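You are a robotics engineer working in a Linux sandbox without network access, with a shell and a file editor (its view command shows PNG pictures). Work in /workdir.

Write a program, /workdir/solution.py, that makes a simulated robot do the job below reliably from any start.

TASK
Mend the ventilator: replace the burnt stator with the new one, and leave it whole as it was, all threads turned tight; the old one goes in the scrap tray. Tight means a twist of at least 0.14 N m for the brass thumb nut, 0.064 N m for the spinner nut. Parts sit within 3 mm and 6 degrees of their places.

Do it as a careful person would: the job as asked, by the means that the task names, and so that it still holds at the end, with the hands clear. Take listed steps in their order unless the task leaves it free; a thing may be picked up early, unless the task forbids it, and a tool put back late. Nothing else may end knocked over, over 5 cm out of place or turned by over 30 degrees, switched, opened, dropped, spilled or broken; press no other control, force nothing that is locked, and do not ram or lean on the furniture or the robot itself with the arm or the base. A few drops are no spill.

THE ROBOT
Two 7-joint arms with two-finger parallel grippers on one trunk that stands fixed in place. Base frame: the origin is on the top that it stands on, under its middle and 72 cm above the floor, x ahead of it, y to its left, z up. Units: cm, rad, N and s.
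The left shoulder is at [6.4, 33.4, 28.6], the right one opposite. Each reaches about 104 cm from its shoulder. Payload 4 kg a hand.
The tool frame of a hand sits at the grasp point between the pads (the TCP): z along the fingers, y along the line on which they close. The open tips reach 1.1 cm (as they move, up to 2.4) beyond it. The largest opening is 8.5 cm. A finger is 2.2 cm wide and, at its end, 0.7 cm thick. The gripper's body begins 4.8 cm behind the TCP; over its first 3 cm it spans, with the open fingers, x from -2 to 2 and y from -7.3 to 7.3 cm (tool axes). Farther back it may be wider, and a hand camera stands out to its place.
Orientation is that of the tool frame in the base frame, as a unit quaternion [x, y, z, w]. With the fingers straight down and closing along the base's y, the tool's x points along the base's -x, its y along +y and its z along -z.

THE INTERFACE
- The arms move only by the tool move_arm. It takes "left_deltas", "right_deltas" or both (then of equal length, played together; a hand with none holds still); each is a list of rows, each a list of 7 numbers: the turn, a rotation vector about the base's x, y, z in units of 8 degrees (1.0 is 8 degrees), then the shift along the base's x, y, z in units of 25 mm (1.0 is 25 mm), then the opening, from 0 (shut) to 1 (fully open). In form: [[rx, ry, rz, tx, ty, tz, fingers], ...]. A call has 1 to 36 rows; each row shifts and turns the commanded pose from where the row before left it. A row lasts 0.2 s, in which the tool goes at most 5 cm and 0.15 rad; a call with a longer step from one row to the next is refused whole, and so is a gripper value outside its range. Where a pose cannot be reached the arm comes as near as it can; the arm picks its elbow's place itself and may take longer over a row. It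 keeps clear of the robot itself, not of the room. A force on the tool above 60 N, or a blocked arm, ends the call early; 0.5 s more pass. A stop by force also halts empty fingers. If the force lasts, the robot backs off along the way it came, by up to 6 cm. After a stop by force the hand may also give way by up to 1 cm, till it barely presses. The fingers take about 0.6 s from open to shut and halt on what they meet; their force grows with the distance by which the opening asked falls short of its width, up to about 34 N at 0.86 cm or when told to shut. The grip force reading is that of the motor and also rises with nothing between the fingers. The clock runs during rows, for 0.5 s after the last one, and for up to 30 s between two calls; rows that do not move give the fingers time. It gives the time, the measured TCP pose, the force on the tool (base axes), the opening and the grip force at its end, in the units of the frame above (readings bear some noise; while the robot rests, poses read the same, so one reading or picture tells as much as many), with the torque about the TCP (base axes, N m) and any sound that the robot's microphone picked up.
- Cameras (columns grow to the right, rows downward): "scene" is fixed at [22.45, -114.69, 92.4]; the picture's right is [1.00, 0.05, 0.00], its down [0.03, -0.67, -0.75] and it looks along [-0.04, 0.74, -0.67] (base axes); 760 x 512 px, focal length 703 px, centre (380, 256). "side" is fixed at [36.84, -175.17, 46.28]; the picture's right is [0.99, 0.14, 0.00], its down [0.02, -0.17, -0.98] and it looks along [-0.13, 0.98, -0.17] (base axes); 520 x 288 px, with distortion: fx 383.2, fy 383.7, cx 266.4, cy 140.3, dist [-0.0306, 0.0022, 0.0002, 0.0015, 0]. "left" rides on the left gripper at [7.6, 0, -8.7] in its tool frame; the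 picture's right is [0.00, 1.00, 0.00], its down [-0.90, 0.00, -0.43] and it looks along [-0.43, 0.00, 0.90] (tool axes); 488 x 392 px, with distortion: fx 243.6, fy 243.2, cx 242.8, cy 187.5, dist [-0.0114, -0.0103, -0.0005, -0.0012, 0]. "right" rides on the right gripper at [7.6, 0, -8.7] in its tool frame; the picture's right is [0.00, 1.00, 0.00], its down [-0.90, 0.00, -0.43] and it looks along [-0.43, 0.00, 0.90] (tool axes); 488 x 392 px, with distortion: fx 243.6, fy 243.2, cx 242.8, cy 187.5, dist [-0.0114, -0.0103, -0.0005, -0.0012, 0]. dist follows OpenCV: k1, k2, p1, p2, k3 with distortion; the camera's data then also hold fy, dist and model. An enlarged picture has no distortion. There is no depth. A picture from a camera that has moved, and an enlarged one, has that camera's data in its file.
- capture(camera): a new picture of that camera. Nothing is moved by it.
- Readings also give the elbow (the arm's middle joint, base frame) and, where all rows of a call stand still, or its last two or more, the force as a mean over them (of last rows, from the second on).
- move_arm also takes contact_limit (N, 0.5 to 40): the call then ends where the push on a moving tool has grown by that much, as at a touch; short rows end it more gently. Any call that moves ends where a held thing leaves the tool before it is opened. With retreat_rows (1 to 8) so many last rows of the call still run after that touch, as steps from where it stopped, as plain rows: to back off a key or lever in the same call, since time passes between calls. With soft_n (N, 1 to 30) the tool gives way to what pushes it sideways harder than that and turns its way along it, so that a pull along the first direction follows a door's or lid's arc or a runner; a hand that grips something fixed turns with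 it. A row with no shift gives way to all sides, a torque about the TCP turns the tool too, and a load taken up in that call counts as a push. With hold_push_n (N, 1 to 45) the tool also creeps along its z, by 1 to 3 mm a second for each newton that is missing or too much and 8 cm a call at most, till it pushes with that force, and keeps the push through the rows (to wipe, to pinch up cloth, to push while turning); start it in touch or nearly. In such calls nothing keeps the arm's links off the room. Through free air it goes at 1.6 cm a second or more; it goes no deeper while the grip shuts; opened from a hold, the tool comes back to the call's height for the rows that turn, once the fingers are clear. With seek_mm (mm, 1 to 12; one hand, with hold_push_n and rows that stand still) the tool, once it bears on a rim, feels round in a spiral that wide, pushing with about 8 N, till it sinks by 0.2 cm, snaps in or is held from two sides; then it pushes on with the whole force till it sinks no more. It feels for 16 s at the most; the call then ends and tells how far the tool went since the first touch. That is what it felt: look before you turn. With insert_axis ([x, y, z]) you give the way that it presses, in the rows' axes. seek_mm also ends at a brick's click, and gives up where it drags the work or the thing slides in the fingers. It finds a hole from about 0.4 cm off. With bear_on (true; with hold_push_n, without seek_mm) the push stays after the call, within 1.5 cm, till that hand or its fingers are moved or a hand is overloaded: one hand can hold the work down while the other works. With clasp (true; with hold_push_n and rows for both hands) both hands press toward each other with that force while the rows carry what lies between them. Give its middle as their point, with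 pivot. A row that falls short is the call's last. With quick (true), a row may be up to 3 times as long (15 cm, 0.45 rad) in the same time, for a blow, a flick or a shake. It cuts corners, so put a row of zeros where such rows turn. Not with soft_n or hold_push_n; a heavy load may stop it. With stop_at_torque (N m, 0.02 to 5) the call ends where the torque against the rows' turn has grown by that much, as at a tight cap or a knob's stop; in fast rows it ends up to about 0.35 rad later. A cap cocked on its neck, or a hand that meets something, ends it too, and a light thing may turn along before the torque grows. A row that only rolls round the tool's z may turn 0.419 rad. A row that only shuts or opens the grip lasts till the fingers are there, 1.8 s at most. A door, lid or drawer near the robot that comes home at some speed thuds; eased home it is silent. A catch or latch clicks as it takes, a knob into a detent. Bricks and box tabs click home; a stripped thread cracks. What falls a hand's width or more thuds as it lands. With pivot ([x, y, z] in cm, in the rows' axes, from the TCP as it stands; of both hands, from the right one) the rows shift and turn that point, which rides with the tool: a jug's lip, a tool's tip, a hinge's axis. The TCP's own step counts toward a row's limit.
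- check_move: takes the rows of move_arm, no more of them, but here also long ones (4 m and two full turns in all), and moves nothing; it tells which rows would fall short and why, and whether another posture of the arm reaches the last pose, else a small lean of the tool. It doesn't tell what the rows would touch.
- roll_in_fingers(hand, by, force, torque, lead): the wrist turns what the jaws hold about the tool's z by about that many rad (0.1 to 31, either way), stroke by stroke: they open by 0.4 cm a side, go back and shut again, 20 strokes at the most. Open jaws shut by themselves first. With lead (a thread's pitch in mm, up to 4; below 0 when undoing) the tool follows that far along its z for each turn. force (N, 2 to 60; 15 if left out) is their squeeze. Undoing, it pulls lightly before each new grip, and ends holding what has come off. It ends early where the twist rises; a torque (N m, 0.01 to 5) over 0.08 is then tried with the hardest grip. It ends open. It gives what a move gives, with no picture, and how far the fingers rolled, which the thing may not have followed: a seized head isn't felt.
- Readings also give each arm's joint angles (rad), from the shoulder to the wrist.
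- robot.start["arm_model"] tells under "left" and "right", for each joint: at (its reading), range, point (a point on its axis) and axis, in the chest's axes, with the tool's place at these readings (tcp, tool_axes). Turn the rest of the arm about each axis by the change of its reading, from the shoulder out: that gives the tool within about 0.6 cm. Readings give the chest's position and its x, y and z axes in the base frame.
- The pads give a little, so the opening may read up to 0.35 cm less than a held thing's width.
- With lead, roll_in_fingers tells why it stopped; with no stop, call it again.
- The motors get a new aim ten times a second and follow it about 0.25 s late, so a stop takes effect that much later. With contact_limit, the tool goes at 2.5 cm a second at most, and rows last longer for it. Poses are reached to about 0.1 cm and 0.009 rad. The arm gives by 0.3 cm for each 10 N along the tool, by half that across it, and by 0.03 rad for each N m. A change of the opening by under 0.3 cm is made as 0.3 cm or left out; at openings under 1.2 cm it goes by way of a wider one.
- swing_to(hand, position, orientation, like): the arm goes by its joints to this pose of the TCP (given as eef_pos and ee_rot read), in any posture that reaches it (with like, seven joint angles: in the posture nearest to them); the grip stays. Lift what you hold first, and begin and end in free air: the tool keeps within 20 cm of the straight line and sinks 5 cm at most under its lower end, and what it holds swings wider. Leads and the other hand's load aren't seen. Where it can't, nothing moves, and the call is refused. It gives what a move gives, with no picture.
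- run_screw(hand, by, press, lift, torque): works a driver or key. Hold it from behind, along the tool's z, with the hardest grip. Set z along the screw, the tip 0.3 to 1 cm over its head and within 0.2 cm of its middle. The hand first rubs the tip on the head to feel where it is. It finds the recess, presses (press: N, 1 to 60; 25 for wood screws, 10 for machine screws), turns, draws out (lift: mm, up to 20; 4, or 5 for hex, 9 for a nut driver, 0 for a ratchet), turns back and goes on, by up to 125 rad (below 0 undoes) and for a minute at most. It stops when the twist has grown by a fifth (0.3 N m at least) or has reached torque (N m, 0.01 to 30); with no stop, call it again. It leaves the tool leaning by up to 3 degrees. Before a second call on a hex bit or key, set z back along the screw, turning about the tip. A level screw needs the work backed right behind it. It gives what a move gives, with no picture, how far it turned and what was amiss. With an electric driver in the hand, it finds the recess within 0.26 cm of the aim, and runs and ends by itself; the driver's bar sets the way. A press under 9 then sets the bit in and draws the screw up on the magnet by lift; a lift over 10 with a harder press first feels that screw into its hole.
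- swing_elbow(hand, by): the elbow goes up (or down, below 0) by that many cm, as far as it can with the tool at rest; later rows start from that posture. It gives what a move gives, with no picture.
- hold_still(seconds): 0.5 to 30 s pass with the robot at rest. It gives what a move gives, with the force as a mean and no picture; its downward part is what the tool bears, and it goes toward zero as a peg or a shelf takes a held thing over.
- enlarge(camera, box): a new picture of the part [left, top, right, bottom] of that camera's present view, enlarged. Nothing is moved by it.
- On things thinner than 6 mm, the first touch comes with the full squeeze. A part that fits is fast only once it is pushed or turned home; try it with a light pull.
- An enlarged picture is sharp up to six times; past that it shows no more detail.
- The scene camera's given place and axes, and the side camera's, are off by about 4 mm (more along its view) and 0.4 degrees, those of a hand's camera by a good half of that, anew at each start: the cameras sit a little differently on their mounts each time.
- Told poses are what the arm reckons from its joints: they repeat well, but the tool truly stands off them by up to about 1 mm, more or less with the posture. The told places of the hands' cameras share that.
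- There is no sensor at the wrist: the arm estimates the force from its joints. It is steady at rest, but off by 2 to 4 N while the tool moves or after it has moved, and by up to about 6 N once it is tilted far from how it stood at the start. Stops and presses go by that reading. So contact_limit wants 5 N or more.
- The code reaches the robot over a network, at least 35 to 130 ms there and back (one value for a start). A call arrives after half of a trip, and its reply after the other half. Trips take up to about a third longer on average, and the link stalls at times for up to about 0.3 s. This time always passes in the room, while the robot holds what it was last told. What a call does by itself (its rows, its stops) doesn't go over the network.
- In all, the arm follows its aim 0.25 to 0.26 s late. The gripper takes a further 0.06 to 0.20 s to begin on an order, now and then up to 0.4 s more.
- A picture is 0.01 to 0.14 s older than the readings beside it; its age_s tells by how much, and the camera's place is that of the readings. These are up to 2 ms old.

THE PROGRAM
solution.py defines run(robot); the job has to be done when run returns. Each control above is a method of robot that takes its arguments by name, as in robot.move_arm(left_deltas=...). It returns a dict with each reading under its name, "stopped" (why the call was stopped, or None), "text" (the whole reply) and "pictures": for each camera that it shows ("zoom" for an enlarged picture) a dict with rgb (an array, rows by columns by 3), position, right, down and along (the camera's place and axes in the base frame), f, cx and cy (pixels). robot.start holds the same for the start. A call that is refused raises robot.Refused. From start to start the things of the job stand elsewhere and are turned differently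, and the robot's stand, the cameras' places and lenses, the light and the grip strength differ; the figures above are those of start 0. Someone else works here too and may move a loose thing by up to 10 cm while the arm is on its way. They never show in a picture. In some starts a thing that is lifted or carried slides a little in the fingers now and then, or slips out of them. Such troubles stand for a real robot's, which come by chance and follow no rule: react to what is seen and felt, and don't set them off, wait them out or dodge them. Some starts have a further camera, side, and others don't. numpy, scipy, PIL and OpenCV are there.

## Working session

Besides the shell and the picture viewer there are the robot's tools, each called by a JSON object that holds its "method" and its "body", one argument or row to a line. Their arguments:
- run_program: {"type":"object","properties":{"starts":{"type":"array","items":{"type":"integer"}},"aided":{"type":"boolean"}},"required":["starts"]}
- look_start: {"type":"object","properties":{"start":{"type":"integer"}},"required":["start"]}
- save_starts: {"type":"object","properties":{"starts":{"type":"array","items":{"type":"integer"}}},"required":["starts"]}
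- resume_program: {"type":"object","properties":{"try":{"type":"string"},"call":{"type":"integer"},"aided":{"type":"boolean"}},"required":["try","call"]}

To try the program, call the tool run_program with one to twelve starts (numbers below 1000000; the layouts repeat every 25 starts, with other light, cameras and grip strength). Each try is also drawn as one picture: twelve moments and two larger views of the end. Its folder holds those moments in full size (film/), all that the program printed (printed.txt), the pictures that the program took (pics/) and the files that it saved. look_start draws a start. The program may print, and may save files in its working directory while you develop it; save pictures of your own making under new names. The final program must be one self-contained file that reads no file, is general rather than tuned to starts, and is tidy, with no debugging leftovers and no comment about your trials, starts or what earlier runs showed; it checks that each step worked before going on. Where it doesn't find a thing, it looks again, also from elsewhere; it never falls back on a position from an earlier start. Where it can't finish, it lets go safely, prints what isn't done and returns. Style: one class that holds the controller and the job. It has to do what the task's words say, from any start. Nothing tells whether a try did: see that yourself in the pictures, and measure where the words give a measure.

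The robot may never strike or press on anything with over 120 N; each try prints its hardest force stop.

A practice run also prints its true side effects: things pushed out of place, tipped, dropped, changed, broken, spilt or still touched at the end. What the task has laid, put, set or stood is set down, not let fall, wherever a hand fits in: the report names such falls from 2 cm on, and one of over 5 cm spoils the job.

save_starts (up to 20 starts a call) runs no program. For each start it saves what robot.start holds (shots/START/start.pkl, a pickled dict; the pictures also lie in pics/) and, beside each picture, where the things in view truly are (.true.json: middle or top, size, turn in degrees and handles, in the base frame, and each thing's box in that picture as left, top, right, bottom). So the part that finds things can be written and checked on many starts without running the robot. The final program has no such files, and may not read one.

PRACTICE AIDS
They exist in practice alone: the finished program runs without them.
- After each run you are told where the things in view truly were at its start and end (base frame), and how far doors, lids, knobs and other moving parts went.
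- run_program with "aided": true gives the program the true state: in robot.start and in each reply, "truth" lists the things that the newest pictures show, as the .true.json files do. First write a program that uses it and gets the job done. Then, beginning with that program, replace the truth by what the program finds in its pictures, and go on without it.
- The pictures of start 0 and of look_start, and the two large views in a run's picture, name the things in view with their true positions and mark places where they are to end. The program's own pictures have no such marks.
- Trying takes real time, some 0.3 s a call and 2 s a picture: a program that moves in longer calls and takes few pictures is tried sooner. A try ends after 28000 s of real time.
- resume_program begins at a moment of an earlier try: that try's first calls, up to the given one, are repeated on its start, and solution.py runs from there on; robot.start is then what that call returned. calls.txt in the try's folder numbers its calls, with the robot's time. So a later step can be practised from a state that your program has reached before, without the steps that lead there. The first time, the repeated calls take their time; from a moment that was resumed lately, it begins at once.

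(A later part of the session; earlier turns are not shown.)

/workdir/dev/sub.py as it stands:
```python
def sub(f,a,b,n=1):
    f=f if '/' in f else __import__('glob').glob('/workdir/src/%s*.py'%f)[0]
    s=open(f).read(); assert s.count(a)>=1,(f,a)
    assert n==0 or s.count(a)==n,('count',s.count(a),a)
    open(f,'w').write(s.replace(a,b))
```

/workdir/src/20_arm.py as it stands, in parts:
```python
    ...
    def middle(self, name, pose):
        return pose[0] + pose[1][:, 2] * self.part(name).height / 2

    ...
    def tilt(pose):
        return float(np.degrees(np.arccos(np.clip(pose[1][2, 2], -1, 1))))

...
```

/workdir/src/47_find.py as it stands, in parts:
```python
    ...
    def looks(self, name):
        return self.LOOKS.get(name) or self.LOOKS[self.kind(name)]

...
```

```bash
cd /workdir/dev && cat t23.py mk.sh aid.py slip.py tap.py; ls; ls ../
```

```text
"examine() on the recorded falls, also with the wrong kind"
from t16 import *
class E(Mender):
    def vantage(s,*a): return 'left',s.vs
    def tour(s,h,p): return p
    def zoom(s,*a): s.k+=1; return s.vs[s.k-1]
    def graspable(s,n): return True
    def fit_freely(s,*a):
        r=super().fit_freely(*a); s.log+=' free t%.0f a%.2f n%d'%(s.tilt(r[0]),r[1],len(a[0])); return r
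    def fit(s,*a):
        r=super().fit(*a); s.log+=' upright a%.2f z%.2f'%(r[1],r[0][0][2]); return r
m=E(Bot(0)); wrong='-w' in sys.argv
for run in [a for a in sys.argv[1:] if a!='-w']:
    for c in cases('024_start'+run):
        t=true_of(c); name=c[0]['name']; k=M.kind(name)
        if not t or t['centre'][2]<0: continue
        z=[r for r in c if r['fn']=='fallen'][-3:]; w=[r for r in c if r['fn']=='wide'][-3:]; r=z[-1]
        m.arm[r['hand']].tint=r['tint']; m.front=33; m.vs=[vw(r) for r in z]
        for nm in ([n for n in('spinner','collar','first nut') if m.kind(n)!=k] if wrong else [name]):
            m.things=dict(r['things']); m.seats=r['seats']; m.built=set(r['built'])-{nm}; m.lost=[nm]; m.k=0; m.log=''; t0=time.time()
            m.things.setdefault(nm,m.seats[nm])
            g=[p for _,p in m.blobs([vw(r) for r in w],nm,np.arange(0.8,17,1.2))]
            g=[np.array(p) for p in g if np.linalg.norm((np.array(p)-t['centre'])[:2])<(5.5 if not wrong else m.looks(name).field-1)]
            if not g:
                if not wrong: print(run,r['i'],name,'no blob')
                continue
            ok=m.examine(nm,g[0]); p=m.things[nm]
            print(run,r['i'],name,'as',nm,'true',t['centre'],t['tilt'],'blob',(g[0]-t['centre']).round(1),ok,m.log,ok and ((m.middle(nm,p)-t['centre']).round(2),round(m.tilt(p)),'lost' if m.lost else 'built' if nm in m.built else 'stands'),'%.0fs'%(time.time()-t0),flush=True)
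cd /workdir; (cat src/*.py dev/tap.py dev/aid.py; for f in "$@"; do cat dev/$f.py; done; echo; echo "def run(robot): practise(JOB,robot)") > solution.py; python3 -m pyflakes solution.py 2>/dev/null; python3 -c "import ast;ast.parse(open('/workdir/solution.py').read())"
class Checked(Watched):
    "the real program; the truth is only compared and logged"
    ctx=None; last=None
    def zoom(s,h,middle,radius):
        v=super().zoom(h,middle,radius); s.keep(s.ctx[0],s.ctx[1],v,guess=s.ctx[2]); return v
    def fit(s,*a):
        r=super().fit(*a); s.last=round(float(r[1]),2); return r
    def versus(s,name,pose):
        t=s.true_pose(name,pose[0],True)
        if not t: return 'no truth'
        per={'stator':90,'shell':180,'impeller':360,'tray':90}.get(s.kind(name))
        return 'err %s %s tilt %s'%((pose[0]-t[0]).round(2).tolist(),round(s.wrap(s.yaw(pose)-s.yaw(t),per),1) if per else '',t[2].get('tilt'))
    def inspect(s,h,name,pose=None):
        guess=pose or s.things[name]; s.ctx=('inspect',name,guess); r=super().inspect(h,name,pose); p=s.things[name] if r else guess
        s.robot.say('   inspect' if pose is None else '   try',name,r,s.last,p[0].round(2).tolist(),s.versus(name,p),'built' if name in s.built else '','rec',len(s.records)-1); return r
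    def inspect_held(s,h):
        held=s.arm[h].held; p0=s.compose(s.pose(h),held.pose); s.ctx=('held',held.name,p0); r=super().inspect_held(h); p=s.compose(s.pose(h),held.pose)
        s.robot.say('   held',held.name,r,s.last,'moved',(p[0]-p0[0]).round(2).tolist(),'tilt %.1f'%np.degrees(np.arccos(min(1,p[1][2,2]))),s.versus(held.name,p),'rec',len(s.records)-1); return r
    def inspect_seat(s,h,name):
        s.ctx=('seat',name,s.seats[name]); super().inspect_seat(h,name); t=s.true_pose('rear',None,True); off=s.STUDS.get(name,np.zeros(3))
        s.robot.say('   seat',name,s.last,t and ('err',(s.seats[name][0]-t[0]-t[1]@off)[:2].round(2).tolist()),round(s.yaw(s.seats[name]),1),[brief(t) for t in s.robot.truth if 'rear' in t['name'] or 'rotor' in t['name']])
    def survey(s):
        super().survey()
        s.robot.say('survey',s.worker,'front',s.front,'bounds',s.bounds,{h:(a.mount.round(2).tolist(),a.tint.round(2).tolist()) for h,a in s.arm.items()},'columns',len(s.columns))
        for n in ('burnt stator','impeller','new stator','tray'):
            t=s.true_pose(n,s.things[n][0]); s.robot.say('   ',n,s.things[n][0].round(2).tolist(),round(s.yaw(s.things[n]),1),t and (t[0].round(2).tolist(),round(s.yaw(t),1)))
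    def regain(s,name):
        s.robot.capture(camera='scene'); s.robot.say('LOST',name,[brief(t) for t in s.robot.truth if t['name']==NAMES.get(s.kind(name),name)]); return super().regain(name)
    def guesses(s,views,name,heights):
        r=super().guesses(views,name,heights)
        if len(views)>1: s.robot.say('   guesses',name,np.round(r,1).tolist(),'recs to',len(s.records)-1)
        return r
    def fit_freely(s,*a):
        t0=time.process_time(); r=super().fit_freely(*a); s.robot.say('      free fit',len(a[0]),'views',s.middle(a[1],r[0]).round(2).tolist(),'tilt %.0f toward %.0f a %.2f'%(s.tilt(r[0]),s.bearing(r[0][1][:,2]),r[1]),'cpu %.0f'%(time.process_time()-t0)); s.last=None; return r
    def examine(s,name,point):
        s.ctx=('fallen',name,(point,np.eye(3))); r=super().examine(name,point); p=s.things[name]
        s.robot.say('   examined',name,r,r and (s.middle(name,p).round(2).tolist(),round(s.tilt(p)),s.last),'lost' if name in s.lost else 'built' if name in s.built else 'stands','TRUE',[brief(t) for t in s.robot.known.get(NAMES.get(s.kind(name),name),[])],'rec',len(s.records)-1); return r
    def stand_up(s,name,g,righted,landing):
        s.robot.say('stand_up',name,g.hand,'yaw',g.yaw,'lean %.0f -> %.0f left %.0f'%(np.degrees(np.arctan2(-g.pose[1][2,0]*-1,-g.pose[1][2,2]))*-1,g.lean,g.left),'width',g.width,'rating %.1f'%g.rating,'to',landing[0].round(1).tolist(),landing[1]); return super().stand_up(name,g,righted,landing)
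    def pinch(s,h,w,*a):
        r=super().pinch(h,w,*a)
        if not r: s.robot.say('   pinch failed')
        return r
    def close_in(s,*a):
        r=super().close_in(*a)
        if not r: s.robot.say('   close_in failed')
        return r
    def travel(s,h,goal,gap=None):
        try: return super().travel(h,goal,gap)
        except s.Blocked: s.robot.say('   BLOCKED',h,goal[0].round(1).tolist(),round(s.yaw(goal)+180)); raise
    def centre_impeller(s,stroke):
        super().centre_impeller(stroke); s.robot.capture(camera='scene'); s.robot.say('centred; first',round(s.blades_at_first),[brief(t) for t in s.robot.truth if t['name'] in('fan impeller','cage rotor')])
    def mend(s):
        super().mend(); s.robot.capture(camera='scene'); s.robot.say([brief(t) for t in s.robot.truth])
JOB=Checked

class Slippery(Checked):
    "lets parts go at a random moment of a carry, to practise the recovery"
    due=None; chance=1.0; most=2; span=(1.0,6.0)
    def __init__(s,r):
        super().__init__(r); s.rng=np.random.default_rng(int(r.start['pictures']['scene']['rgb'].sum())); s.count={}; s.phase=0
    def take(s,name,*a):
        s.due='arm' if s.count.get((name,s.phase),0)<s.most and s.rng.random()<s.chance else None
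        return super().take(name,*a)
    def install(s,name): s.phase=1; return super().install(name)
    def play(s,h,steps,**o):
        held=s.arm[h].held
        if not held or s.due is None or o: return super().play(h,steps,**o)
        if s.due=='arm': s.due=s.robot.t+s.rng.uniform(*s.span)
        k=max(0,int((s.due-s.robot.t)/0.2))
        if k>=len(steps) or k>32: return super().play(h,steps,**o)
        s.due=None; key=(held.name,s.phase); s.count[key]=s.count.get(key,0)+1; gap=steps[0][2]; w=held.width
        steps=steps[:k]+[(p,t,w+1.0) for p,t,g in (steps[k:]+[steps[-1]]*2)[:3]]
        at=s.compose(steps[k][:2],held.pose)[0]
        s.robot.say('FORCED',held.name,'at',at.round(1).tolist(),'speed %.0f'%(np.linalg.norm(steps[k+1][0]-steps[k][0])*5))
        s.now=s.robot.move_arm(**s.rows(h,steps)); s.arm[h].aim=steps[-1][:2]
        super().play(h,[(*s.arm[h].aim,gap)]); s.robot.say('   caught again'); return False
JOB=Slippery


# ---------------------------------------------------------------- practice only
import pickle, traceback, time
NAMES={'spinner':'spinner nut','impeller':'fan impeller','collar':'dust collar','nut':'brass thumb nut','shell':'front motor shell','tray':'scrap tray','rotor':'cage rotor','rear':'rear motor shell'}
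class Tap:
    def __init__(s,robot):
        s.r=robot; s.start=robot.start; s.Refused=robot.Refused; s.n=0; s.f=open('log.txt','w'); s.truth=s.start.get('truth',[]); s.known={}; s.note(s.truth); s.t=0
    def note(s,truth):
        for n in {t['name'] for t in truth}: s.known[n]=[t for t in truth if t['name']==n]
    def say(s,*a):
        print('[%d %.0fs]'%(s.n,s.t),*a); print('#',*a,file=s.f,flush=True)
    def __getattr__(s,fn):
        def call(**k):
            s.n+=1
            try: r=getattr(s.r,fn)(**k)
            except s.Refused as e:
                s.say('REFUSED',fn,str(e)[:200]); raise
            if 'truth' in r: s.truth=r['truth']; s.note(s.truth)
            s.t=r.get('time',s.t)
            h=k.get('hand') or ('left' if 'left_deltas' in k else 'right' if 'right_deltas' in k else None)
            opts={a:(len(b) if 'deltas' in a else b) for a,b in k.items() if a not in('like','orientation')}
            extra=[l[:220] for l in r['text'].split('\n') if l and not l.startswith(('left_','right_','chest','time','every row')) and 'joints allow' not in l]
            line='%d %.1f %s %s'%(s.n,s.t,fn,opts)
            if h and h+'_eef_pos' in r:
                R=Rotation.from_quat(r[h+'_ee_rot']).as_matrix()
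                line+=' p%s yaw%.0f F%s T%s gap%.2f q%s'%(r[h+'_eef_pos'],Mender.yaw((0,R))+180,r[h+'_force'],r[h+'_wrist_torque'],r[h+'_finger_gap'],np.round(r[h+'_joint angles'],2).tolist())
            print(line,extra or '',file=s.f,flush=True)
            if fn in('move_arm','swing_to','hold_still') and any(('as was asked' not in e and 'mean' not in e and 'elbow' not in e) for e in extra): s.say('   !',fn,extra)
            return r
        return call
def brief(t): return '%s %s y%.0f t%s'%(t['name'][:9],t.get('centre',t.get('top')),t['yaw'],t.get('tilt'))
class Watched(Mender):
    records=[]
    def keep(s,fn,name,view,**more):
        if view is None: return
        pic=dict(view.picture); pic['rgb']=cv2.imencode('.jpg',pic['rgb'],[cv2.IMWRITE_JPEG_QUALITY,96,cv2.IMWRITE_JPEG_SAMPLING_FACTOR,cv2.IMWRITE_JPEG_SAMPLING_FACTOR_444])[1]
        h=view.hand; held=s.arm[h].held
        s.records.append(dict(fn=fn,name=name,hand=h,picture=pic,mount=s.arm[h].mount.copy(),tint=s.arm[h].tint.copy(),tool=s.pose(h),gap=s.now[h+'_finger_gap'],call=s.robot.n,truth=s.robot.truth,
            things={n:(p.copy(),t.copy()) for n,(p,t) in s.things.items()},seats={n:(p.copy(),t.copy()) for n,(p,t) in s.seats.items()},built=set(s.built),held=held and dict(vars(held)),**more))
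    def snap(s,h):
        v=super().snap(h); s.keep('snap',None,v); return v
    def true_pose(s,name,near=None,fresh=False):
        key=NAMES.get(s.kind(name),name); ts=[t for t in s.robot.truth if t['name']==key] if fresh else s.robot.known.get(key,[])
        out=[]
        for t in ts:
            yaw=t['yaw']-90; k=s.kind(name)
            if k=='tray':
                c=np.array(t.get('centre',t.get('top')),float); c[2]=0; out.append((c,s.spin(s.wrap(yaw,90)),t)); continue
            c=np.array(t['centre'],float); c[2]=t['foot_top_z'][0]
            if k=='impeller': c=c-s.spin(yaw)@[0.42,0.5,0]
            out.append((c,s.spin(yaw),t))
        if near is not None: out.sort(key=lambda o:np.linalg.norm(o[0]-near))
        return out[0] if out else None
def traced(cls,*names):
    for n in names:
        def wrapper(s,*a,_f=getattr(cls,n),_n=n,**k):
            def fmt(x): return np.round(x,2).tolist() if isinstance(x,(np.ndarray,float)) else tuple(map(fmt,x)) if isinstance(x,tuple) else (x.name,round(x.yaw),x.lean,round(np.ptp(x.rolls))) if isinstance(x,SimpleNamespace) else x
            s.robot.say(_n,*map(fmt,a)); r=_f(s,*a,**k)
            if r is False: s.robot.say('   ',_n,'-> False')
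            return r
        setattr(cls,n,wrapper)
traced(Watched,'take','set_down','insert','wind','tighten','comes_off','search','regain','examine','undo','screw_on','install','park','scrap','put_aside','lose','bar_blades','unwind','swing')
def practise(cls,robot,job='mend'):
    tap=Tap(robot); m=cls(tap)
    try: getattr(m,job)(); tap.say('DONE')
    except Exception as e:
        tap.say('FAILED',repr(e)); print(traceback.format_exc()[-1800:])
    finally:
        pickle.dump(m.records,open('records.pkl','wb')); pickle.dump(dict(bare=m.bare,columns=m.columns,things=m.things,bounds=m.bounds,front=m.front,seats=m.seats,built=m.built),open('chart.pkl','wb'))
aid.py
aid2.py
allfake.sh
b1.py
b2.py
base.py
ch.py
d.py
drops.py
ds.py
e1.py
e2.py
e3.py
e4.py
ed1.py
ed2.py
exp.py
fake.py
kin.py
lg.sh
lint.py
mk.sh
mont.py
off.py
ortho.py
plot.py
reg.py
slip.py
sph.py
src_bak1
src_bak2
src_bak3
src_bak4
sub.py
t1.py
t10.py
t11.py
t12.py
t13.py
t14.py
t15.py
t16.py
t17.py
t18.py
t19.py
t2.py
t20.py
t21.py
t22.py
t23.py
t24.py
t3.py
t4.py
t5.py
t6.py
t7.py
t8.py
t9.py
tap.py
tv.py
dev
pics
runs
shots
solution.py
src
start0
```

```bash
cd /workdir/dev && python3 - <<'E'
from sub import sub
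sub('65','''        if agreement < looks.sure:
            return False
        if self.tilt(pose) < 25.0:''','''        others = [self.middle(other, self.things[other]) for other in set(self.seats) & set(self.things) - set(self.lost)]
        if agreement < max(looks.sure + 0.02, 0.36) or np.linalg.norm(others - self.middle(name, pose), axis=1).min() < 1.6:
            return False
        if self.tilt(pose) < 25.0:''')
E
python3 lint.py; (timeout 550 python3 t23.py 35 36 2>&1 | cut -c1-230) 
```

```text
undefined set()
unused set()
longest 135 lines 1804
35 32 spinner as spinner true [15.5, -25.9, 1.2] 0 blob [-0.6 -5.3 12.8] False  False 1s
35 40 impeller as impeller true [19.3, -14.3, 12.1] 0 blob [-0.6 -1.1 -1.7] True  free t0 a0.58 n3 upright a0.58 z10.35 (array([-0.14, -0.69,  0.  ]), 0, 'built') 22s
35 48 impeller as impeller true [28.6, -4.1, 2.7] 24 blob [-1.7 -1.4 -0.7] True  free t23 a0.58 n3 upright a0.27 z0.37 (array([-0.19, -0.59,  0.19]), 23, 'lost') 23s
35 55 collar as collar true [19.2, -15.0, 9.5] 0 blob [-0.1  0.1 -0.3] True  free t1 a0.62 n3 upright a0.60 z8.81 (array([0.05, 0.01, 0.  ]), 0, 'built') 4s
35 62 collar as collar true [19.2, -15.0, 9.5] 0 blob [-0.1 -0.1 -1.5] True  free t1 a0.55 n3 upright a0.54 z8.80 (array([-0.01, -0.01,  0.  ]), 0, 'built') 4s
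36 33 spinner as spinner true [24.0, -5.3, 1.2] 180 blob [-0.2  0.   0.8] True  free t177 a0.63 n3 (array([-0.05,  0.15, -0.08]), 177, 'lost') 5s
36 41 impeller as impeller true [19.2, -14.3, 12.1] 0 blob [-0.2 -0.5 -1.7] True  free t2 a0.48 n3 upright a0.46 z10.34 (array([-0.05, -0.57, -0.  ]), 0, 'built') 22s
36 49 impeller as impeller true [23.5, -4.1, 4.1] 26 blob [-1.7 -1.6 -2.1] False  free t90 a0.22 n3 False 23s
36 56 collar as collar true [19.1, -15.0, 9.5] 0 blob [-0.   0.1 -0.3] True  free t1 a0.53 n3 upright a0.51 z8.82 (array([ 0.03,  0.09, -0.  ]), 0, 'built') 4s
36 63 collar as collar true [-2.2, -21.1, 1.1] 90 blob [-0.1 -0.1 -0.3] True  free t90 a0.54 n3 (array([ 0.11,  0.08, -0.02]), 90, 'lost') 4s
36 71 first nut as first nut true [9.0, -13.2, 0.9] 0 blob [-0.2  0.3 -0.1] True  free t1 a0.64 n3 upright a0.63 z-0.03 (array([-0.07,  0.16, -0.  ]), 0, 'stands') 5s
```

```bash
cd /workdir/dev && sh mk.sh
```

```text
(no output)
```

{"method": "run_program", "body": {
  "starts": [53,55,60,62],
  "aided": true
}}

```text
start 53: the program ran to its end; ended at 1058 s after 686 calls; force stops 0; side effects: none; picture: runs/025_start53/film.png
truly, at the start (base frame, cm): rear motor shell middle [19.2, 25.0, 5.0], turned 90.0 degrees; new stator middle [1.8, 12.5, 2.2], turned 166.0 degrees; front motor shell middle [19.2, 25.0, 7.0], turned 90.0 degrees; fan impeller middle [19.6, 25.5, 12.1], turned 90.0 degrees; dust collar middle [19.2, 25.0, 9.5], turned 90.0 degrees; brass thumb nut middle [22.2, 22.0, 8.3], turned 90.0 degrees; brass thumb nut middle [16.3, 27.9, 8.3], turned 90.0 degrees; spinner nut middle [19.2, 25.0, 15.0], turned 90.0 degrees; burnt stator middle [19.2, 25.0, 4.3], turned 90.0 degrees; scrap tray top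 [20.7, 54.0, 0.4], turned -90.0 degrees; scrap tray middle [20.7, 54.0, 1.3], turned 90.0 degrees
truly, at the end (base frame, cm): rear motor shell middle [19.2, 25.0, 5.0], turned 90.0 degrees; new stator middle [19.2, 25.0, 4.3], turned 90.0 degrees; cage rotor middle [19.2, 25.0, 7.6], turned 130.0 degrees; front motor shell middle [19.2, 25.0, 7.0], turned 91.0 degrees; fan impeller middle [27.2, 2.7, 1.7], turned 113.0 degrees; dust collar middle [18.1, 12.5, 0.7], turned 91.0 degrees; brass thumb nut middle [9.1, 20.0, 0.9], turned -99.0 degrees; brass thumb nut middle [16.2, 27.9, 8.9], turned -120.0 degrees; spinner nut middle [13.5, 9.7, 1.2], turned 29.0 degrees; burnt stator middle [20.6, 53.9, 2.6], turned 89.0 degrees; scrap tray top [20.7, 54.0, 0.4], turned -90.0 degrees; scrap tray middle [20.7, 54.0, 1.3], turned 90.0 degrees; leaflet middle [-21.7, 27.0, 13.3], turned 95.0 degrees
[558 903s] install shell
[566 916s]    seat shell 0.51 ('err', [0.11, -0.1]) -0.0 ['rear moto [19.2, 25.0, 5.0] y90 t0', 'cage roto [19.3, 25.0, 7.6] y129 t0']
[566 916s] take shell right 0 105.12
[575 925s]    inspect shell True 0.71 [-4.23, 24.63, 0.0] err [0.07, 0.03, 0.0] 0.1 tilt 0  rec 60
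[583 936s] insert right 44.97
[594 946s]    held shell True 0.49 moved [0.09, 0.02, 0.0] tilt 0.1 err [0.09, -0.01, 0.07] 0.2 tilt 0 rec 61
[602 961s]    inspect shell True 0.58 [19.34, 24.92, 5.2] err [0.14, -0.08, 0.0] 0.1 tilt 0 built rec 62
[602 961s] install second nut
[609 968s]    seat second nut 0.45 ('err', [0.08, -0.11]) -225.0 ['rear moto [19.2, 25.0, 5.0] y90 t0', 'cage roto [19.3, 25.0, 7.6] y129 t0']
[609 968s] take second nut right 6 -105.35
[622 988s]    inspect second nut True 0.58 [21.19, 38.29, 0.0] err [0.09, -0.01, 0.0]  tilt 0  rec 64
[628 996s] insert right -45.03
[642 1016s]    held second nut True 0.51 moved [-0.01, -0.09, -0.0] tilt 0.1 err [0.13, -0.21, 0.16]  tilt 0 rec 65
[649 1025s]    held second nut True 0.41 moved [0.11, -0.07, 0.0] tilt 0.2 err [0.24, -0.23, 0.21]  tilt 1 rec 66
[671 1045s]    held second nut True 0.46 moved [-0.06, 0.05, 0.0] tilt 0.2 err [0.2, -0.24, 0.19]  tilt 0 rec 67
[678 1053s]    inspect second nut True 0.47 [16.24, 27.87, 8.0] err [0.04, -0.03, 0.0]  tilt 0 built rec 68
[678 1053s] screw_on second nut
[684 1057s]    inspect second nut True 0.45 [16.24, 27.92, 8.0] err [0.04, 0.02, 0.0]  tilt 0 built rec 69
[686 1058s]    close_in failed
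[686 1058s] screw_on second nut
[686 1058s] FAILED RuntimeError('no hand can turn the second nut')
Traceback (most recent call last):
  File "solution.py", line 1870, in practise
    try: getattr(m,job)(); tap.say('DONE')
         ~~~~~~~~~~~~~~^^
  File "solution.py", line 1928, in mend
    super().mend(); s.robot.capture(camera='scene'); s.robot.say([brief(t) for t in s.robot.truth])
    ~~~~~~~~~~~~^^
  File "solution.py", line 1780, in mend
    step[0](step[1])
    ~~~~~~~^^^^^^^^^
  File "solution.py", line 1863, in wrapper
    s.robot.say(_n,*map(fmt,a)); r=_f(s,*a,**k)
                                   ~~^^^^^^^^^^
  File "solution.py", line 1687, in screw_on
    if stroke := self.start_turning(name):
                 ~~~~~~~~~~~~~~~~~~^^^^^^
  File "solution.py", line 1591, in start_turning
    stroke = self.stroke(name)
  File "solution.py", line 1550, in stroke
    raise RuntimeError("no hand can turn the %s" % name)
RuntimeError: no hand can turn the second nut

start 55: the program ran to its end; ended at 1501 s after 857 calls; force stops 0; side effects: none; picture: runs/025_start55/film.png
truly, at the start (base frame, cm): rear motor shell middle [19.2, -25.0, 5.0], turned 90.0 degrees; new stator middle [18.1, -44.1, 2.2], turned -130.0 degrees; front motor shell middle [19.2, -25.0, 7.0], turned 90.0 degrees; fan impeller middle [19.6, -24.5, 12.1], turned 90.0 degrees; brass thumb nut middle [22.1, -27.9, 8.3], turned 90.0 degrees; brass thumb nut middle [16.3, -22.1, 8.3], turned 90.0 degrees; spinner nut middle [19.2, -25.0, 15.0], turned 90.0 degrees; burnt stator middle [19.2, -25.0, 4.3], turned 90.0 degrees; scrap tray top [20.7, 4.0, 0.4], turned -90.0 degrees; scrap tray middle [20.7, 4.0, 1.3], turned 90.0 degrees
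truly, at the end (base frame, cm): rear motor shell middle [19.2, -24.9, 5.0], turned 90.0 degrees; new stator middle [19.2, -25.0, 4.3], turned -90.0 degrees; cage rotor middle [19.2, -25.0, 7.6], turned 91.0 degrees; front motor shell middle [19.2, -24.9, 7.0], turned 90.0 degrees; fan impeller middle [19.5, -24.4, 12.1], turned 93.0 degrees; brass thumb nut middle [22.2, -27.9, 8.3], turned -89.0 degrees; brass thumb nut middle [16.3, -22.0, 8.3], turned -100.0 degrees; spinner nut middle [19.2, -25.0, 15.0], turned -36.0 degrees; burnt stator middle [20.6, 4.1, 2.6], turned 90.0 degrees; scrap tray top [20.7, 4.0, 0.4], turned -90.0 degrees
arm ['head pan, tilt: [-0.365, 1.145]']
[819 1454s]    ! move_arm ['head pan, tilt: [-0.365, 1.145]']
[820 1456s]    ! move_arm ['head pan, tilt: [-0.365, 1.145]', "stopped in row 7 (left hand): the force on the tool changed by as much as was asked; the commanded pose now lies on the row's line, as far along as the tool got"]
[821 1458s]    ! move_arm ['head pan, tilt: [-0.365, 1.145]']
[822 1460s]    ! move_arm ['head pan, tilt: [-0.365, 1.145]']
[822 1460s]     comes_off -> False
[823 1462s]    ! move_arm ['head pan, tilt: [-0.365, 1.145]']
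[824 1464s]    ! move_arm ['head pan, tilt: [-0.365, 1.145]']
[825 1465s]    ! hold_still ['head pan, tilt: [-0.365, 1.145]']
[827 1466s]    ! hold_still ['head pan, tilt: [-0.365, 1.145]']
[829 1468s]    ! move_arm ['head pan, tilt: [-0.365, 1.145]']
[830 1469s]    ! hold_still ['head pan, tilt: [-0.365, 1.145]']
[832 1470s]    ! move_arm ['head pan, tilt: [-0.365, 1.145]']
[833 1471s]    ! hold_still ['head pan, tilt: [-0.365, 1.145]']
[835 1472s]    ! move_arm ['head pan, tilt: [-0.365, 1.145]']
[836 1473s]    ! hold_still ['head pan, tilt: [-0.365, 1.145]']
[838 1475s]    ! move_arm ['head pan, tilt: [-0.365, 1.145]']
[839 1477s]    ! move_arm ['head pan, tilt: [-0.365, 1.145]']
[841 1480s]    ! move_arm ['head pan, tilt: [-0.365, 1.145]']
[842 1482s]    ! move_arm ['head pan, tilt: [-0.365, 1.145]']
[843 1483s]    ! hold_still ['head pan, tilt: [-0.365, 1.145]']
[845 1485s]    ! move_arm ['head pan, tilt: [-0.365, 1.145]']
[846 1486s]    ! move_arm ['head pan, tilt: [-0.365, 1.145]']
[847 1486s] centred; first 0 ['cage roto [19.2, -25.0, 7.6] y91 t0', 'fan impel [19.5, -24.4, 12.1] y93 t0']
[848 1488s]    ! move_arm ['head pan, tilt: [-0.365, 1.145]']
[849 1490s]    ! move_arm ['head pan, tilt: [-0.365, 1.145]']
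[851 1493s]    ! move_arm ['head pan, tilt: [-0.365, 1.145]']
[853 1497s]    ! move_arm ['head pan, tilt: [-0.365, 1.145]']
[855 1499s]    ! move_arm ['head pan, tilt: [-0.365, 1.145]']
[856 1501s]    ! move_arm ['head pan, tilt: [-0.365, 1.145]']
[857 1501s] ['rear moto [19.2, -24.9, 5.0] y90 t0', 'new stato [19.2, -25.0, 4.3] y-90 t0', 'cage roto [19.2, -25.0, 7.6] y91 t0', 'front mot [19.2, -24.9, 7.0] y90 t0', 'fan impel [19.5, -24.4, 12.1] y93 t0', 'dust coll [19.2, -24.9, 9.5] y91 t0', 'brass thu [22.2, -27.9, 8.3] y-89 t0', 'brass thu [16.3, -22.0, 8.3] y-100 t0', 'spinner n [19.2, -25.0, 15.0] y-36 t0', 'burnt sta [20.6, 4.1, 2.6] y90 t0', 'scrap tra [20.7, 4.0, 0.4] y-90 tNone']
[857 1501s] DONE

start 60: the program ran to its end; ended at 1449 s after 884 calls; force stops 0; side effects: none; picture: runs/025_start60/film.png
truly, at the start (base frame, cm): rear motor shell middle [19.2, -15.0, 5.0], turned 90.0 degrees; new stator middle [10.3, -43.9, 2.2], turned 155.0 degrees; front motor shell middle [19.2, -15.0, 7.0], turned 90.0 degrees; fan impeller middle [19.6, -14.5, 12.1], turned 90.0 degrees; dust collar middle [19.2, -15.0, 9.5], turned 90.0 degrees; brass thumb nut middle [22.1, -17.9, 8.3], turned 90.0 degrees; spinner nut middle [19.2, -15.0, 15.0], turned 90.0 degrees; burnt stator middle [19.2, -15.0, 4.3], turned 90.0 degrees; scrap tray top [20.7, 14.0, 0.4], turned -90.0 degrees
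truly, at the end (base frame, cm): rear motor shell middle [19.2, -15.0, 5.0], turned 90.0 degrees; new stator middle [19.2, -14.9, 4.3], turned -180.0 degrees; cage rotor middle [19.3, -14.9, 7.6], turned 84.0 degrees; front motor shell middle [19.2, -14.9, 7.0], turned 90.0 degrees; fan impeller middle [19.7, -14.4, 12.1], turned 87.0 degrees; dust collar middle [19.3, -14.9, 9.5], turned 88.0 degrees; brass thumb nut middle [22.2, -17.9, 8.3], turned -139.0 degrees; brass thumb nut middle [16.3, -12.0, 8.3], turned -147.0 degrees; spinner nut middle [19.3, -14.9, 15.0], turned -95.0 degrees; burnt stator middle [20.7, 13.8, 2.6], turned 90.0 degrees; scrap tray top [20.7, 14.0, 0.4], turned -90.0 degrees
0] y90 t0', 'cage roto [19.2, -14.9, 7.6] y129 t0']
[705 1201s] take collar left 0 300.23
[709 1204s]    inspect collar True 0.71 [22.53, -2.4, 0.0] err [0.03, 0.1, 0.0]  tilt 0  rec 71
[717 1214s] insert left 300.23
[723 1219s]    held collar True 0.47 moved [-0.01, 0.05, -0.0] tilt 0.1 err [-0.0, 0.06, -0.02]  tilt 0 rec 72
[733 1232s]    inspect collar True 0.6 [19.26, -14.91, 8.8] err [-0.04, -0.01, 0.0]  tilt 0 built rec 73
[733 1232s] install impeller
[739 1239s]    seat impeller 0.38 ('err', [0.02, 0.12]) 33.2 ['rear moto [19.2, -15.0, 5.0] y90 t0', 'cage roto [19.2, -14.9, 7.6] y129 t0']
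[739 1239s] take impeller left 0 21.49
[749 1249s]    inspect impeller True 0.71 [28.53, 48.57, 0.0] err [0.05, -0.01, 0.0] 0.4 tilt 0  rec 76
[756 1258s] insert left 33.22
[766 1270s]    held impeller True 0.51 moved [-0.06, -0.05, 0.0] tilt 0.3 err [0.02, 0.0, 0.01] 0.2 tilt 0 rec 77
[777 1283s]    inspect impeller True 0.67 [19.23, -14.85, 10.4] err [0.01, 0.09, 0.0] 0.0 tilt 0 built rec 79
[777 1283s] install spinner
[781 1288s]    seat spinner 0.64 ('err', [0.07, 0.14]) 0.2 ['rear moto [19.2, -15.0, 5.0] y90 t0', 'cage roto [19.2, -14.9, 7.6] y129 t0']
[781 1288s] take spinner left 0 300.38
[786 1292s]    inspect spinner True 0.38 [19.64, -31.01, 0.0] err [0.04, 0.09, 0.0]  tilt 0  rec 81
[794 1302s] insert left 300.23
[802 1310s]    held spinner True 0.44 moved [0.06, 0.02, -0.0] tilt 0.4 err [0.0, 0.04, 0.05]  tilt 0 rec 82
[812 1319s]    inspect spinner True 0.38 [19.28, -14.82, 14.04] err [-0.02, 0.08, -0.06]  tilt 0 built rec 84
[812 1319s] screw_on spinner
[819 1324s]    inspect spinner True 0.39 [19.28, -14.86, 14.04] err [-0.02, 0.04, -0.06]  tilt 0 built rec 86
[825 1330s] bar_blades ('spinner', 288, 0, 120)
[828 1336s] wind ('spinner', 288, 0, 120) -2.5 0.4
[837 1373s] tighten ('spinner', 288, 0, 120)
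[841 1399s] comes_off ('spinner', 288, 0, 120)
[846 1406s]     comes_off -> False
[875 1434s] centred; first 0 ['cage roto [19.3, -14.9, 7.6] y84 t0', 'fan impel [19.7, -14.4, 12.1] y87 t0']
[884 1448s] ['rear moto [19.2, -15.0, 5.0] y90 t0', 'new stato [19.2, -14.9, 4.3] y-180 t0', 'cage roto [19.3, -14.9, 7.6] y84 t0', 'front mot [19.2, -14.9, 7.0] y90 t0', 'fan impel [19.7, -14.4, 12.1] y87 t0', 'dust coll [19.3, -14.9, 9.5] y88 t0', 'brass thu [22.2, -17.9, 8.3] y-139 t0', 'brass thu [16.3, -12.0, 8.3] y-147 t0', 'spinner n [19.3, -14.9, 15.0] y-95 t0', 'burnt sta [20.7, 13.8, 2.6] y90 t0', 'scrap tra [20.7, 14.0, 0.4] y-90 tNone']
[884 1448s] DONE

start 62: the program ran to its end; ended at 1446 s after 872 calls; force stops 0; side effects: none; picture: runs/025_start62/film.png
truly, at the start (base frame, cm): rear motor shell middle [19.2, -25.0, 5.0], turned 90.0 degrees; new stator middle [21.3, -54.1, 2.2], turned -16.0 degrees; front motor shell middle [19.2, -25.0, 7.0], turned 90.0 degrees; fan impeller middle [19.6, -24.5, 12.1], turned 90.0 degrees; dust collar middle [19.2, -25.0, 9.5], turned 90.0 degrees; brass thumb nut middle [22.1, -27.9, 8.3], turned 90.0 degrees; brass thumb nut middle [16.3, -22.1, 8.3], turned 90.0 degrees; spinner nut middle [19.2, -25.0, 15.0], turned 90.0 degrees; burnt stator middle [19.2, -25.0, 4.3], turned 90.0 degrees; scrap tray top [20.7, 4.0, 0.4], turned -90.0 degrees
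truly, at the end (base frame, cm): rear motor shell middle [19.2, -25.0, 5.0], turned 90.0 degrees; new stator middle [19.1, -24.9, 4.3], turned 0.0 degrees; cage rotor middle [19.2, -24.9, 7.6], turned 90.0 degrees; front motor shell middle [19.2, -25.0, 7.0], turned 90.0 degrees; fan impeller middle [19.6, -24.4, 12.1], turned 92.0 degrees; dust collar middle [19.2, -25.0, 9.5], turned 90.0 degrees; brass thumb nut middle [22.2, -27.9, 8.3], turned -111.0 degrees; brass thumb nut middle [16.2, -22.0, 8.3], turned -123.0 degrees; spinner nut middle [19.2, -25.0, 15.0], turned -28.0 degrees; burnt stator middle [20.7, 4.1, 2.6], turned 90.0 degrees; scrap tray top [20.7, 4.0, 0.4], turned -90.0 degrees
0, 5.0] y90 t0', 'cage roto [19.2, -25.0, 7.6] y124 t0']
[706 1212s] take collar left 0 270.28
[711 1216s]    inspect collar True 0.71 [22.64, -14.65, 0.0] err [0.04, 0.05, 0.0]  tilt 0  rec 70
[719 1225s] insert left 299.96
[727 1232s]    held collar True 0.43 moved [0.01, 0.08, 0.0] tilt 0.2 err [0.03, 0.08, -0.03]  tilt 0 rec 71
[735 1244s]    inspect collar True 0.61 [19.29, -24.94, 8.8] err [-0.01, 0.06, 0.0]  tilt 0 built rec 72
[735 1244s] install impeller
[740 1248s]    seat impeller 0.48 ('err', [0.03, 0.09]) 26.4 ['rear moto [19.2, -25.0, 5.0] y90 t0', 'cage roto [19.2, -25.0, 7.6] y124 t0']
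[740 1248s] take impeller left 0 373.86
[750 1255s]    inspect impeller True 0.69 [-1.42, -19.14, 0.0] err [0.03, 0.11, 0.0] -0.2 tilt 0  rec 75
[758 1264s] insert left 356.4
[766 1272s]    held impeller True 0.46 moved [0.02, 0.07, 0.0] tilt 0.3 err [0.07, 0.11, 0.04] 4.6 tilt 0 rec 76
[775 1284s]    inspect impeller True 0.68 [19.23, -24.91, 10.4] err [0.13, 0.11, 0.0] 0.2 tilt 0 built rec 78
[775 1284s] install spinner
[779 1287s]    seat spinner 0.67 ('err', [0.02, 0.09]) -0.0 ['rear moto [19.2, -25.0, 5.0] y90 t0', 'cage roto [19.2, -25.0, 7.6] y124 t0']
[779 1287s] take spinner left 0 390.03
[783 1290s]    inspect spinner True 0.44 [24.12, -10.08, 0.0] err [0.02, 0.02, 0.0]  tilt 0  rec 80
[788 1297s] insert left 389.96
[794 1302s]    held spinner True 0.4 moved [-0.02, 0.06, 0.0] tilt 0.1 err [-0.1, 0.02, -0.08]  tilt 0 rec 81
[803 1311s]    inspect spinner True 0.43 [19.23, -24.9, 14.04] err [0.03, 0.1, -0.06]  tilt 0 built rec 83
[803 1311s] screw_on spinner
[809 1316s]    inspect spinner True 0.41 [19.24, -24.89, 14.04] err [0.04, 0.11, -0.06]  tilt 0 built rec 85
[812 1321s] bar_blades ('spinner', 330, 0, 120)
[816 1329s] wind ('spinner', 330, 0, 120) -2.5 0.4
[825 1367s] tighten ('spinner', 330, 0, 120)
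[831 1400s] comes_off ('spinner', 330, 0, 120)
[836 1406s]     comes_off -> False
[862 1432s] centred; first 0 ['cage roto [19.2, -24.9, 7.6] y90 t0', 'fan impel [19.6, -24.4, 12.1] y92 t0']
[872 1445s] ['rear moto [19.2, -25.0, 5.0] y90 t0', 'new stato [19.1, -24.9, 4.3] y0 t0', 'cage roto [19.2, -24.9, 7.6] y90 t0', 'front mot [19.2, -25.0, 7.0] y90 t0', 'fan impel [19.6, -24.4, 12.1] y92 t0', 'dust coll [19.2, -25.0, 9.5] y90 t0', 'brass thu [22.2, -27.9, 8.3] y-111 t0', 'brass thu [16.2, -22.0, 8.3] y-123 t0', 'spinner n [19.2, -25.0, 15.0] y-28 t0', 'burnt sta [20.7, 4.1, 2.6] y90 t0', 'scrap tra [20.7, 4.0, 0.4] y-90 tNone']
[872 1445s] DONE
```

```bash
cd /workdir/dev && cat lg.sh; sh lg.sh 025_start53 640 690 420; grep -n "take second nut\|undo second\|wind ('second" ../runs/025_start53/log.txt; grep -n "head pan" ../runs/025_start55/log.txt | head -3 | cut -c1-400
```

```text
# lg.sh run from to
awk -v a=$2 -v b=$3 '($1!="#" && $1>=a && $1<=b){p=1} ($1!="#" && $1>b){exit} p' /workdir/runs/$1/log.txt | grep -v "check_move {[^}]*} *$\|#    ! " | sed -E "s/\"(left|right) joints allow[^\"]*\",? ?//; s/_deltas//; s/'//g; s/, /,/g; s/\[\]$//; s/the force on the tool changed by as much as was asked.*/CONTACT/" | cut -c1-${4:-300}
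640 1015.2 swing_elbow {hand: right,by: 25.0} p[16.41,27.61,18.66] yaw-45 F[0.0,-0.5,1.4] T[0.08,0.09,-0.04] gap2.11 q[1.47,0.78,0.25,1.09,-0.28,1.24,-1.99] [right hand out of reach,approached as far as the arm can: row 1]
641 1016.3 hold_still {seconds: 0.5} 
642 1016.3 enlarge {camera: right,box: [190,192,293,274]} [4.73 times; it has an f,cx and cy of its own]
#    held second nut True 0.51 moved [-0.01,-0.09,-0.0] tilt 0.1 err [0.13,-0.21,0.16]  tilt 0 rec 65
643 1017.3 move_arm {right: 1} p[16.36,27.71,18.61] yaw-45 F[0.0,-0.7,1.6] T[0.15,0.15,0.03] gap2.11 q[1.47,0.78,0.25,1.09,-0.28,1.25,-1.99] 
644 1020.4 move_arm {right: 6,contact_limit: 12} p[16.4,27.68,12.51] yaw-45 F[0.6,-0.6,1.1] T[0.03,0.02,0.12] gap2.11 q[1.47,0.84,0.24,1.18,-0.3,1.1,-1.96] 
645 1021.2 move_arm {right: 1} p[16.5,27.74,12.56] yaw-45 F[-0.1,0.2,1.1] T[-0.02,-0.07,0.09] gap2.11 q[1.47,0.84,0.24,1.18,-0.3,1.1,-1.96] 
646 1022.7 move_arm {right: 6,contact_limit: 6} p[16.56,27.75,12.09] yaw-45 F[-0.1,-1.8,2.1] T[0.01,-0.02,-0.11] gap2.11 q[1.46,0.85,0.23,1.18,-0.3,1.09,-1.96] ["stopped in row 4 (right hand): CONTACT
647 1023.5 move_arm {right: 1} p[16.48,27.76,12.46] yaw-45 F[0.4,-0.4,1.1] T[-0.02,-0.02,0.12] gap2.11 q[1.47,0.84,0.23,1.18,-0.3,1.1,-1.96] 
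648 1024.6 hold_still {seconds: 0.5} 
649 1024.6 enlarge {camera: right,box: [191,192,294,274]} [4.73 times; it has an f,cx and cy of its own]
#    held second nut True 0.41 moved [0.11,-0.07,0.0] tilt 0.2 err [0.24,-0.23,0.21]  tilt 1 rec 66
650 1025.6 move_arm {right: 1,contact_limit: 12} p[16.23,27.77,12.39] yaw-45 F[0.8,-0.5,0.4] T[0.05,-0.01,0.05] gap2.11 q[1.47,0.84,0.23,1.18,-0.3,1.1,-1.96] 
651 1026.4 move_arm {right: 1} p[16.4,27.7,12.39] yaw-45 F[0.5,-0.5,0.1] T[0.05,0.01,0.01] gap2.11 q[1.47,0.84,0.23,1.18,-0.3,1.1,-1.96] 
652 1027.1 move_arm {right: 1} p[16.46,27.85,12.36] yaw-45 F[0.5,-0.5,-0.2] T[0.11,0.05,0.08] gap2.11 q[1.47,0.85,0.23,1.17,-0.3,1.1,-1.96] 
653 1027.9 move_arm {right: 1} p[16.35,27.79,12.36] yaw-45 F[0.5,-0.9,-0.1] T[0.17,0.06,0.06] gap2.11 q[1.47,0.85,0.23,1.18,-0.3,1.1,-1.96] 
654 1029.3 move_arm {right: 6,contact_limit: 6} p[16.5,27.78,12.12] yaw-45 F[-0.1,-1.3,1.2] T[0.02,0.04,0.16] gap2.11 q[1.47,0.85,0.23,1.18,-0.3,1.09,-1.96] ["stopped in row 4 (right hand): CONTACT
655 1030.1 move_arm {right: 1} p[16.32,27.76,12.45] yaw-45 F[0.4,-0.2,0.0] T[0.04,0.15,0.03] gap2.11 q[1.47,0.84,0.23,1.18,-0.3,1.1,-1.96] 
656 1030.9 move_arm {right: 1,contact_limit: 12} p[16.35,27.75,12.46] yaw-45 F[0.6,-0.2,0.0] T[0.05,0.17,0.03] gap2.11 q[1.47,0.84,0.23,1.18,-0.3,1.1,-1.96] 
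657 1031.7 move_arm {right: 1} p[16.58,27.72,12.57] yaw-45 F[0.4,-0.3,0.4] T[-0.11,0.08,0.07] gap2.11 q[1.46,0.84,0.23,1.17,-0.3,1.1,-1.96] 
658 1032.4 move_arm {right: 1} p[16.54,27.84,12.42] yaw-45 F[1.0,-1.7,0.6] T[0.17,0.09,0.12] gap2.11 q[1.46,0.85,0.23,1.17,-0.3,1.1,-1.96] 
659 1033.2 move_arm {right: 1} p[16.55,27.83,12.46] yaw-45 F[1.0,-1.6,0.4] T[0.15,0.09,0.12] gap2.11 q[1.46,0.85,0.23,1.17,-0.3,1.1,-1.96] 
660 1034.7 move_arm {right: 6,contact_limit: 6} p[16.57,27.77,12.04] yaw-45 F[0.4,-1.2,0.8] T[0.09,0.06,0.07] gap2.11 q[1.46,0.85,0.23,1.18,-0.3,1.09,-1.96] ["stopped in row 4 (right hand): CONTACT
661 1035.4 move_arm {right: 1} p[16.57,27.78,12.45] yaw-45 F[0.5,-1.3,0.8] T[0.19,-0.06,0.03] gap2.11 q[1.46,0.85,0.23,1.17,-0.3,1.1,-1.96] 
662 1036.2 move_arm {right: 1,contact_limit: 12} p[16.15,27.72,12.45] yaw-45 F[0.7,-1.6,0.4] T[0.26,0.1,0.05] gap2.11 q[1.47,0.84,0.23,1.18,-0.3,1.1,-1.97] 
663 1037.0 move_arm {right: 1} p[16.28,27.79,12.43] yaw-45 F[0.9,-1.8,0.3] T[0.2,0.17,0.12] gap2.11 q[1.47,0.84,0.23,1.18,-0.3,1.1,-1.96] 
664 1038.3 move_arm {right: 6,contact_limit: 6} p[16.25,27.77,12.23] yaw-45 F[-0.5,-1.4,1.8] T[0.12,-0.04,0.13] gap2.11 q[1.47,0.85,0.23,1.18,-0.3,1.1,-1.96] ["stopped in row 3 (right hand): CONTACT
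665 1039.1 move_arm {right: 1} p[16.25,27.78,12.54] yaw-45 F[-1.0,0.1,1.5] T[-0.11,-0.07,0.0] gap2.11 q[1.47,0.84,0.23,1.18,-0.3,1.1,-1.97] 
666 1039.9 move_arm {right: 1,contact_limit: 12} p[16.39,27.83,12.54] yaw-45 F[-0.8,0.0,1.5] T[-0.16,-0.04,0.03] gap2.11 q[1.47,0.85,0.23,1.17,-0.3,1.1,-1.96] 
667 1040.8 move_arm {right: 1} p[16.45,27.87,12.63] yaw-45 F[-0.9,0.0,1.6] T[-0.19,-0.14,-0.13] gap2.11 q[1.47,0.85,0.23,1.17,-0.3,1.11,-1.96] 
668 1042.3 move_arm {right: 6,contact_limit: 6} p[16.37,27.97,12.23] yaw-45 F[-0.4,0.1,1.7] T[-0.2,-0.1,0.15] gap2.11 q[1.47,0.85,0.23,1.17,-0.3,1.1,-1.96] ["stopped in row 4 (right hand): CONTACT
669 1043.3 move_arm {right: 1} p[16.41,27.88,12.59] yaw-45 F[0.2,-0.3,1.3] T[-0.05,0.26,0.04] gap2.11 q[1.47,0.85,0.23,1.17,-0.3,1.11,-1.96] 
670 1044.6 hold_still {seconds: 0.5} 
671 1044.6 enlarge {camera: right,box: [190,190,294,272]} [4.68 times; it has an f,cx and cy of its own]
#    held second nut True 0.46 moved [-0.06,0.05,0.0] tilt 0.2 err [0.2,-0.24,0.19]  tilt 0 rec 67
672 1045.5 move_arm {right: 1,contact_limit: 12} p[16.26,27.54,12.57] yaw-45 F[1.2,-0.9,0.6] T[0.11,0.37,0.14] gap2.11 q[1.47,0.84,0.23,1.18,-0.3,1.1,-1.96] 
673 1046.3 move_arm {right: 1} p[16.37,27.61,12.57] yaw-45 F[1.1,-1.4,0.5] T[0.15,0.29,0.08] gap2.11 q[1.47,0.84,0.23,1.18,-0.3,1.1,-1.96] 
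674 1048.3 move_arm {right: 6,contact_limit: 6} p[16.46,27.67,11.42] yaw-45 F[1.0,-0.5,1.4] T[0.02,-0.02,0.23] gap2.11 q[1.46,0.86,0.23,1.19,-0.3,1.08,-1.96] ["stopped in row 6 (right hand): CONTACT
675 1049.5 move_arm {right: 1} p[16.36,27.63,11.43] yaw-45 F[0.4,-0.5,0.0] T[0.08,0.07,0.11] gap3.64 q[1.47,0.85,0.23,1.19,-0.3,1.07,-1.96] 
676 1051.7 move_arm {right: 8} p[16.78,27.3,22.4] yaw-45 F[-1.1,-0.8,0.6] T[0.07,-0.14,0.0] gap3.64 q[1.46,0.75,0.25,1.03,-0.27,1.34,-2.0] 
677 1052.8 hold_still {seconds: 0.5} 
678 1052.8 enlarge {camera: right,box: [201,122,282,187]} [6.00 times; it has an f,cx and cy of its own]
#    inspect second nut True 0.47 [16.24,27.87,8.0] err [0.04,-0.03,0.0]  tilt 0 built rec 68
# screw_on second nut
679 1054.0 swing_elbow {hand: right,by: 25.0} p[16.73,27.33,22.41] yaw-45 F[-1.1,-0.5,1.1] T[0.04,-0.15,-0.01] gap3.64 q[1.46,0.75,0.25,1.03,-0.27,1.34,-2.0] [right hand out of reach,approached as far as the arm can: row 1]
681 1055.1 move_arm {right: 2} p[16.46,27.58,22.14] yaw-39 F[-0.8,-0.7,0.5] T[0.06,-0.02,0.1] gap3.64 q[1.47,0.78,0.24,0.98,-0.23,1.38,-1.94] 
682 1056.0 swing_elbow {hand: right,by: 25.0} p[16.46,27.56,22.18] yaw-39 F[-0.4,-0.7,0.2] T[0.06,0.06,0.09] gap3.64 q[1.47,0.78,0.24,0.98,-0.24,1.38,-1.94] [right hand out of reach,approached as far as the arm can: row 1]
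683 1057.0 hold_still {seconds: 0.5} 
684 1057.0 enlarge {camera: right,box: [200,125,282,190]} [5.95 times; it has an f,cx and cy of its own]
#    inspect second nut True 0.45 [16.24,27.92,8.0] err [0.04,0.02,0.0]  tilt 0 built rec 69
685 1057.0 check_move {right: 2} [right hand would fall short: row 1,2 (row 1: the arm would meet the other arm; short by 4.0 cm and 0.0 rad; another posture of the arm reaches the last pose)]
686 1058.1 move_arm {right: 1} p[16.46,27.56,22.17] yaw-39 F[-0.5,-0.6,0.4] T[0.06,0.04,0.1] gap3.64 q[1.47,0.78,0.24,0.98,-0.24,1.38,-1.94] 
#    close_in failed
# screw_on second nut
# FAILED RuntimeError(no hand can turn the second nut)
376:# undo second nut
391:# wind ('second nut', -39, 4, 84) 6.3 0.6
430:# take second nut right 6 -45.03
709:# take second nut right 6 -105.35
1:1 2.1 swing_elbow {'hand': 'right', 'by': 25.0} p[49.92, -33.52, 28.84] yaw180 F[0.2, 0.3, -0.1] T[-0.06, -0.02, 0.07] gap8.51 q[0.41, 0.36, 0.61, 1.53, -0.21, 1.31, -2.92] ['right hand out of reach, approached as far as the arm can: row 1', 'head pan, tilt: [-0.365, 1.145]']
2:2 3.0 swing_elbow {'hand': 'right', 'by': 25.0} p[49.91, -33.52, 28.81] yaw180 F[0.1, 0.1, -0.3] T[-0.03, -0.04, 0.07] gap8.51 q[0.42, 0.36, 0.61, 1.53, -0.21, 1.31, -2.92] ['right hand out of reach, approached as far as the arm can: row 1', 'head pan, tilt: [-0.365, 1.145]']
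4:4 6.4 move_arm {'right_deltas': 13} p[45.1, -45.86, 29.98] yaw256 F[1.2, 0.2, -0.1] T[0.04, 0.12, 0.08] gap8.51 q[-0.02, 0.28, 0.42, 1.57, -0.14, 1.34, -1.35] ['head pan, tilt: [-0.365, 1.145]']
```

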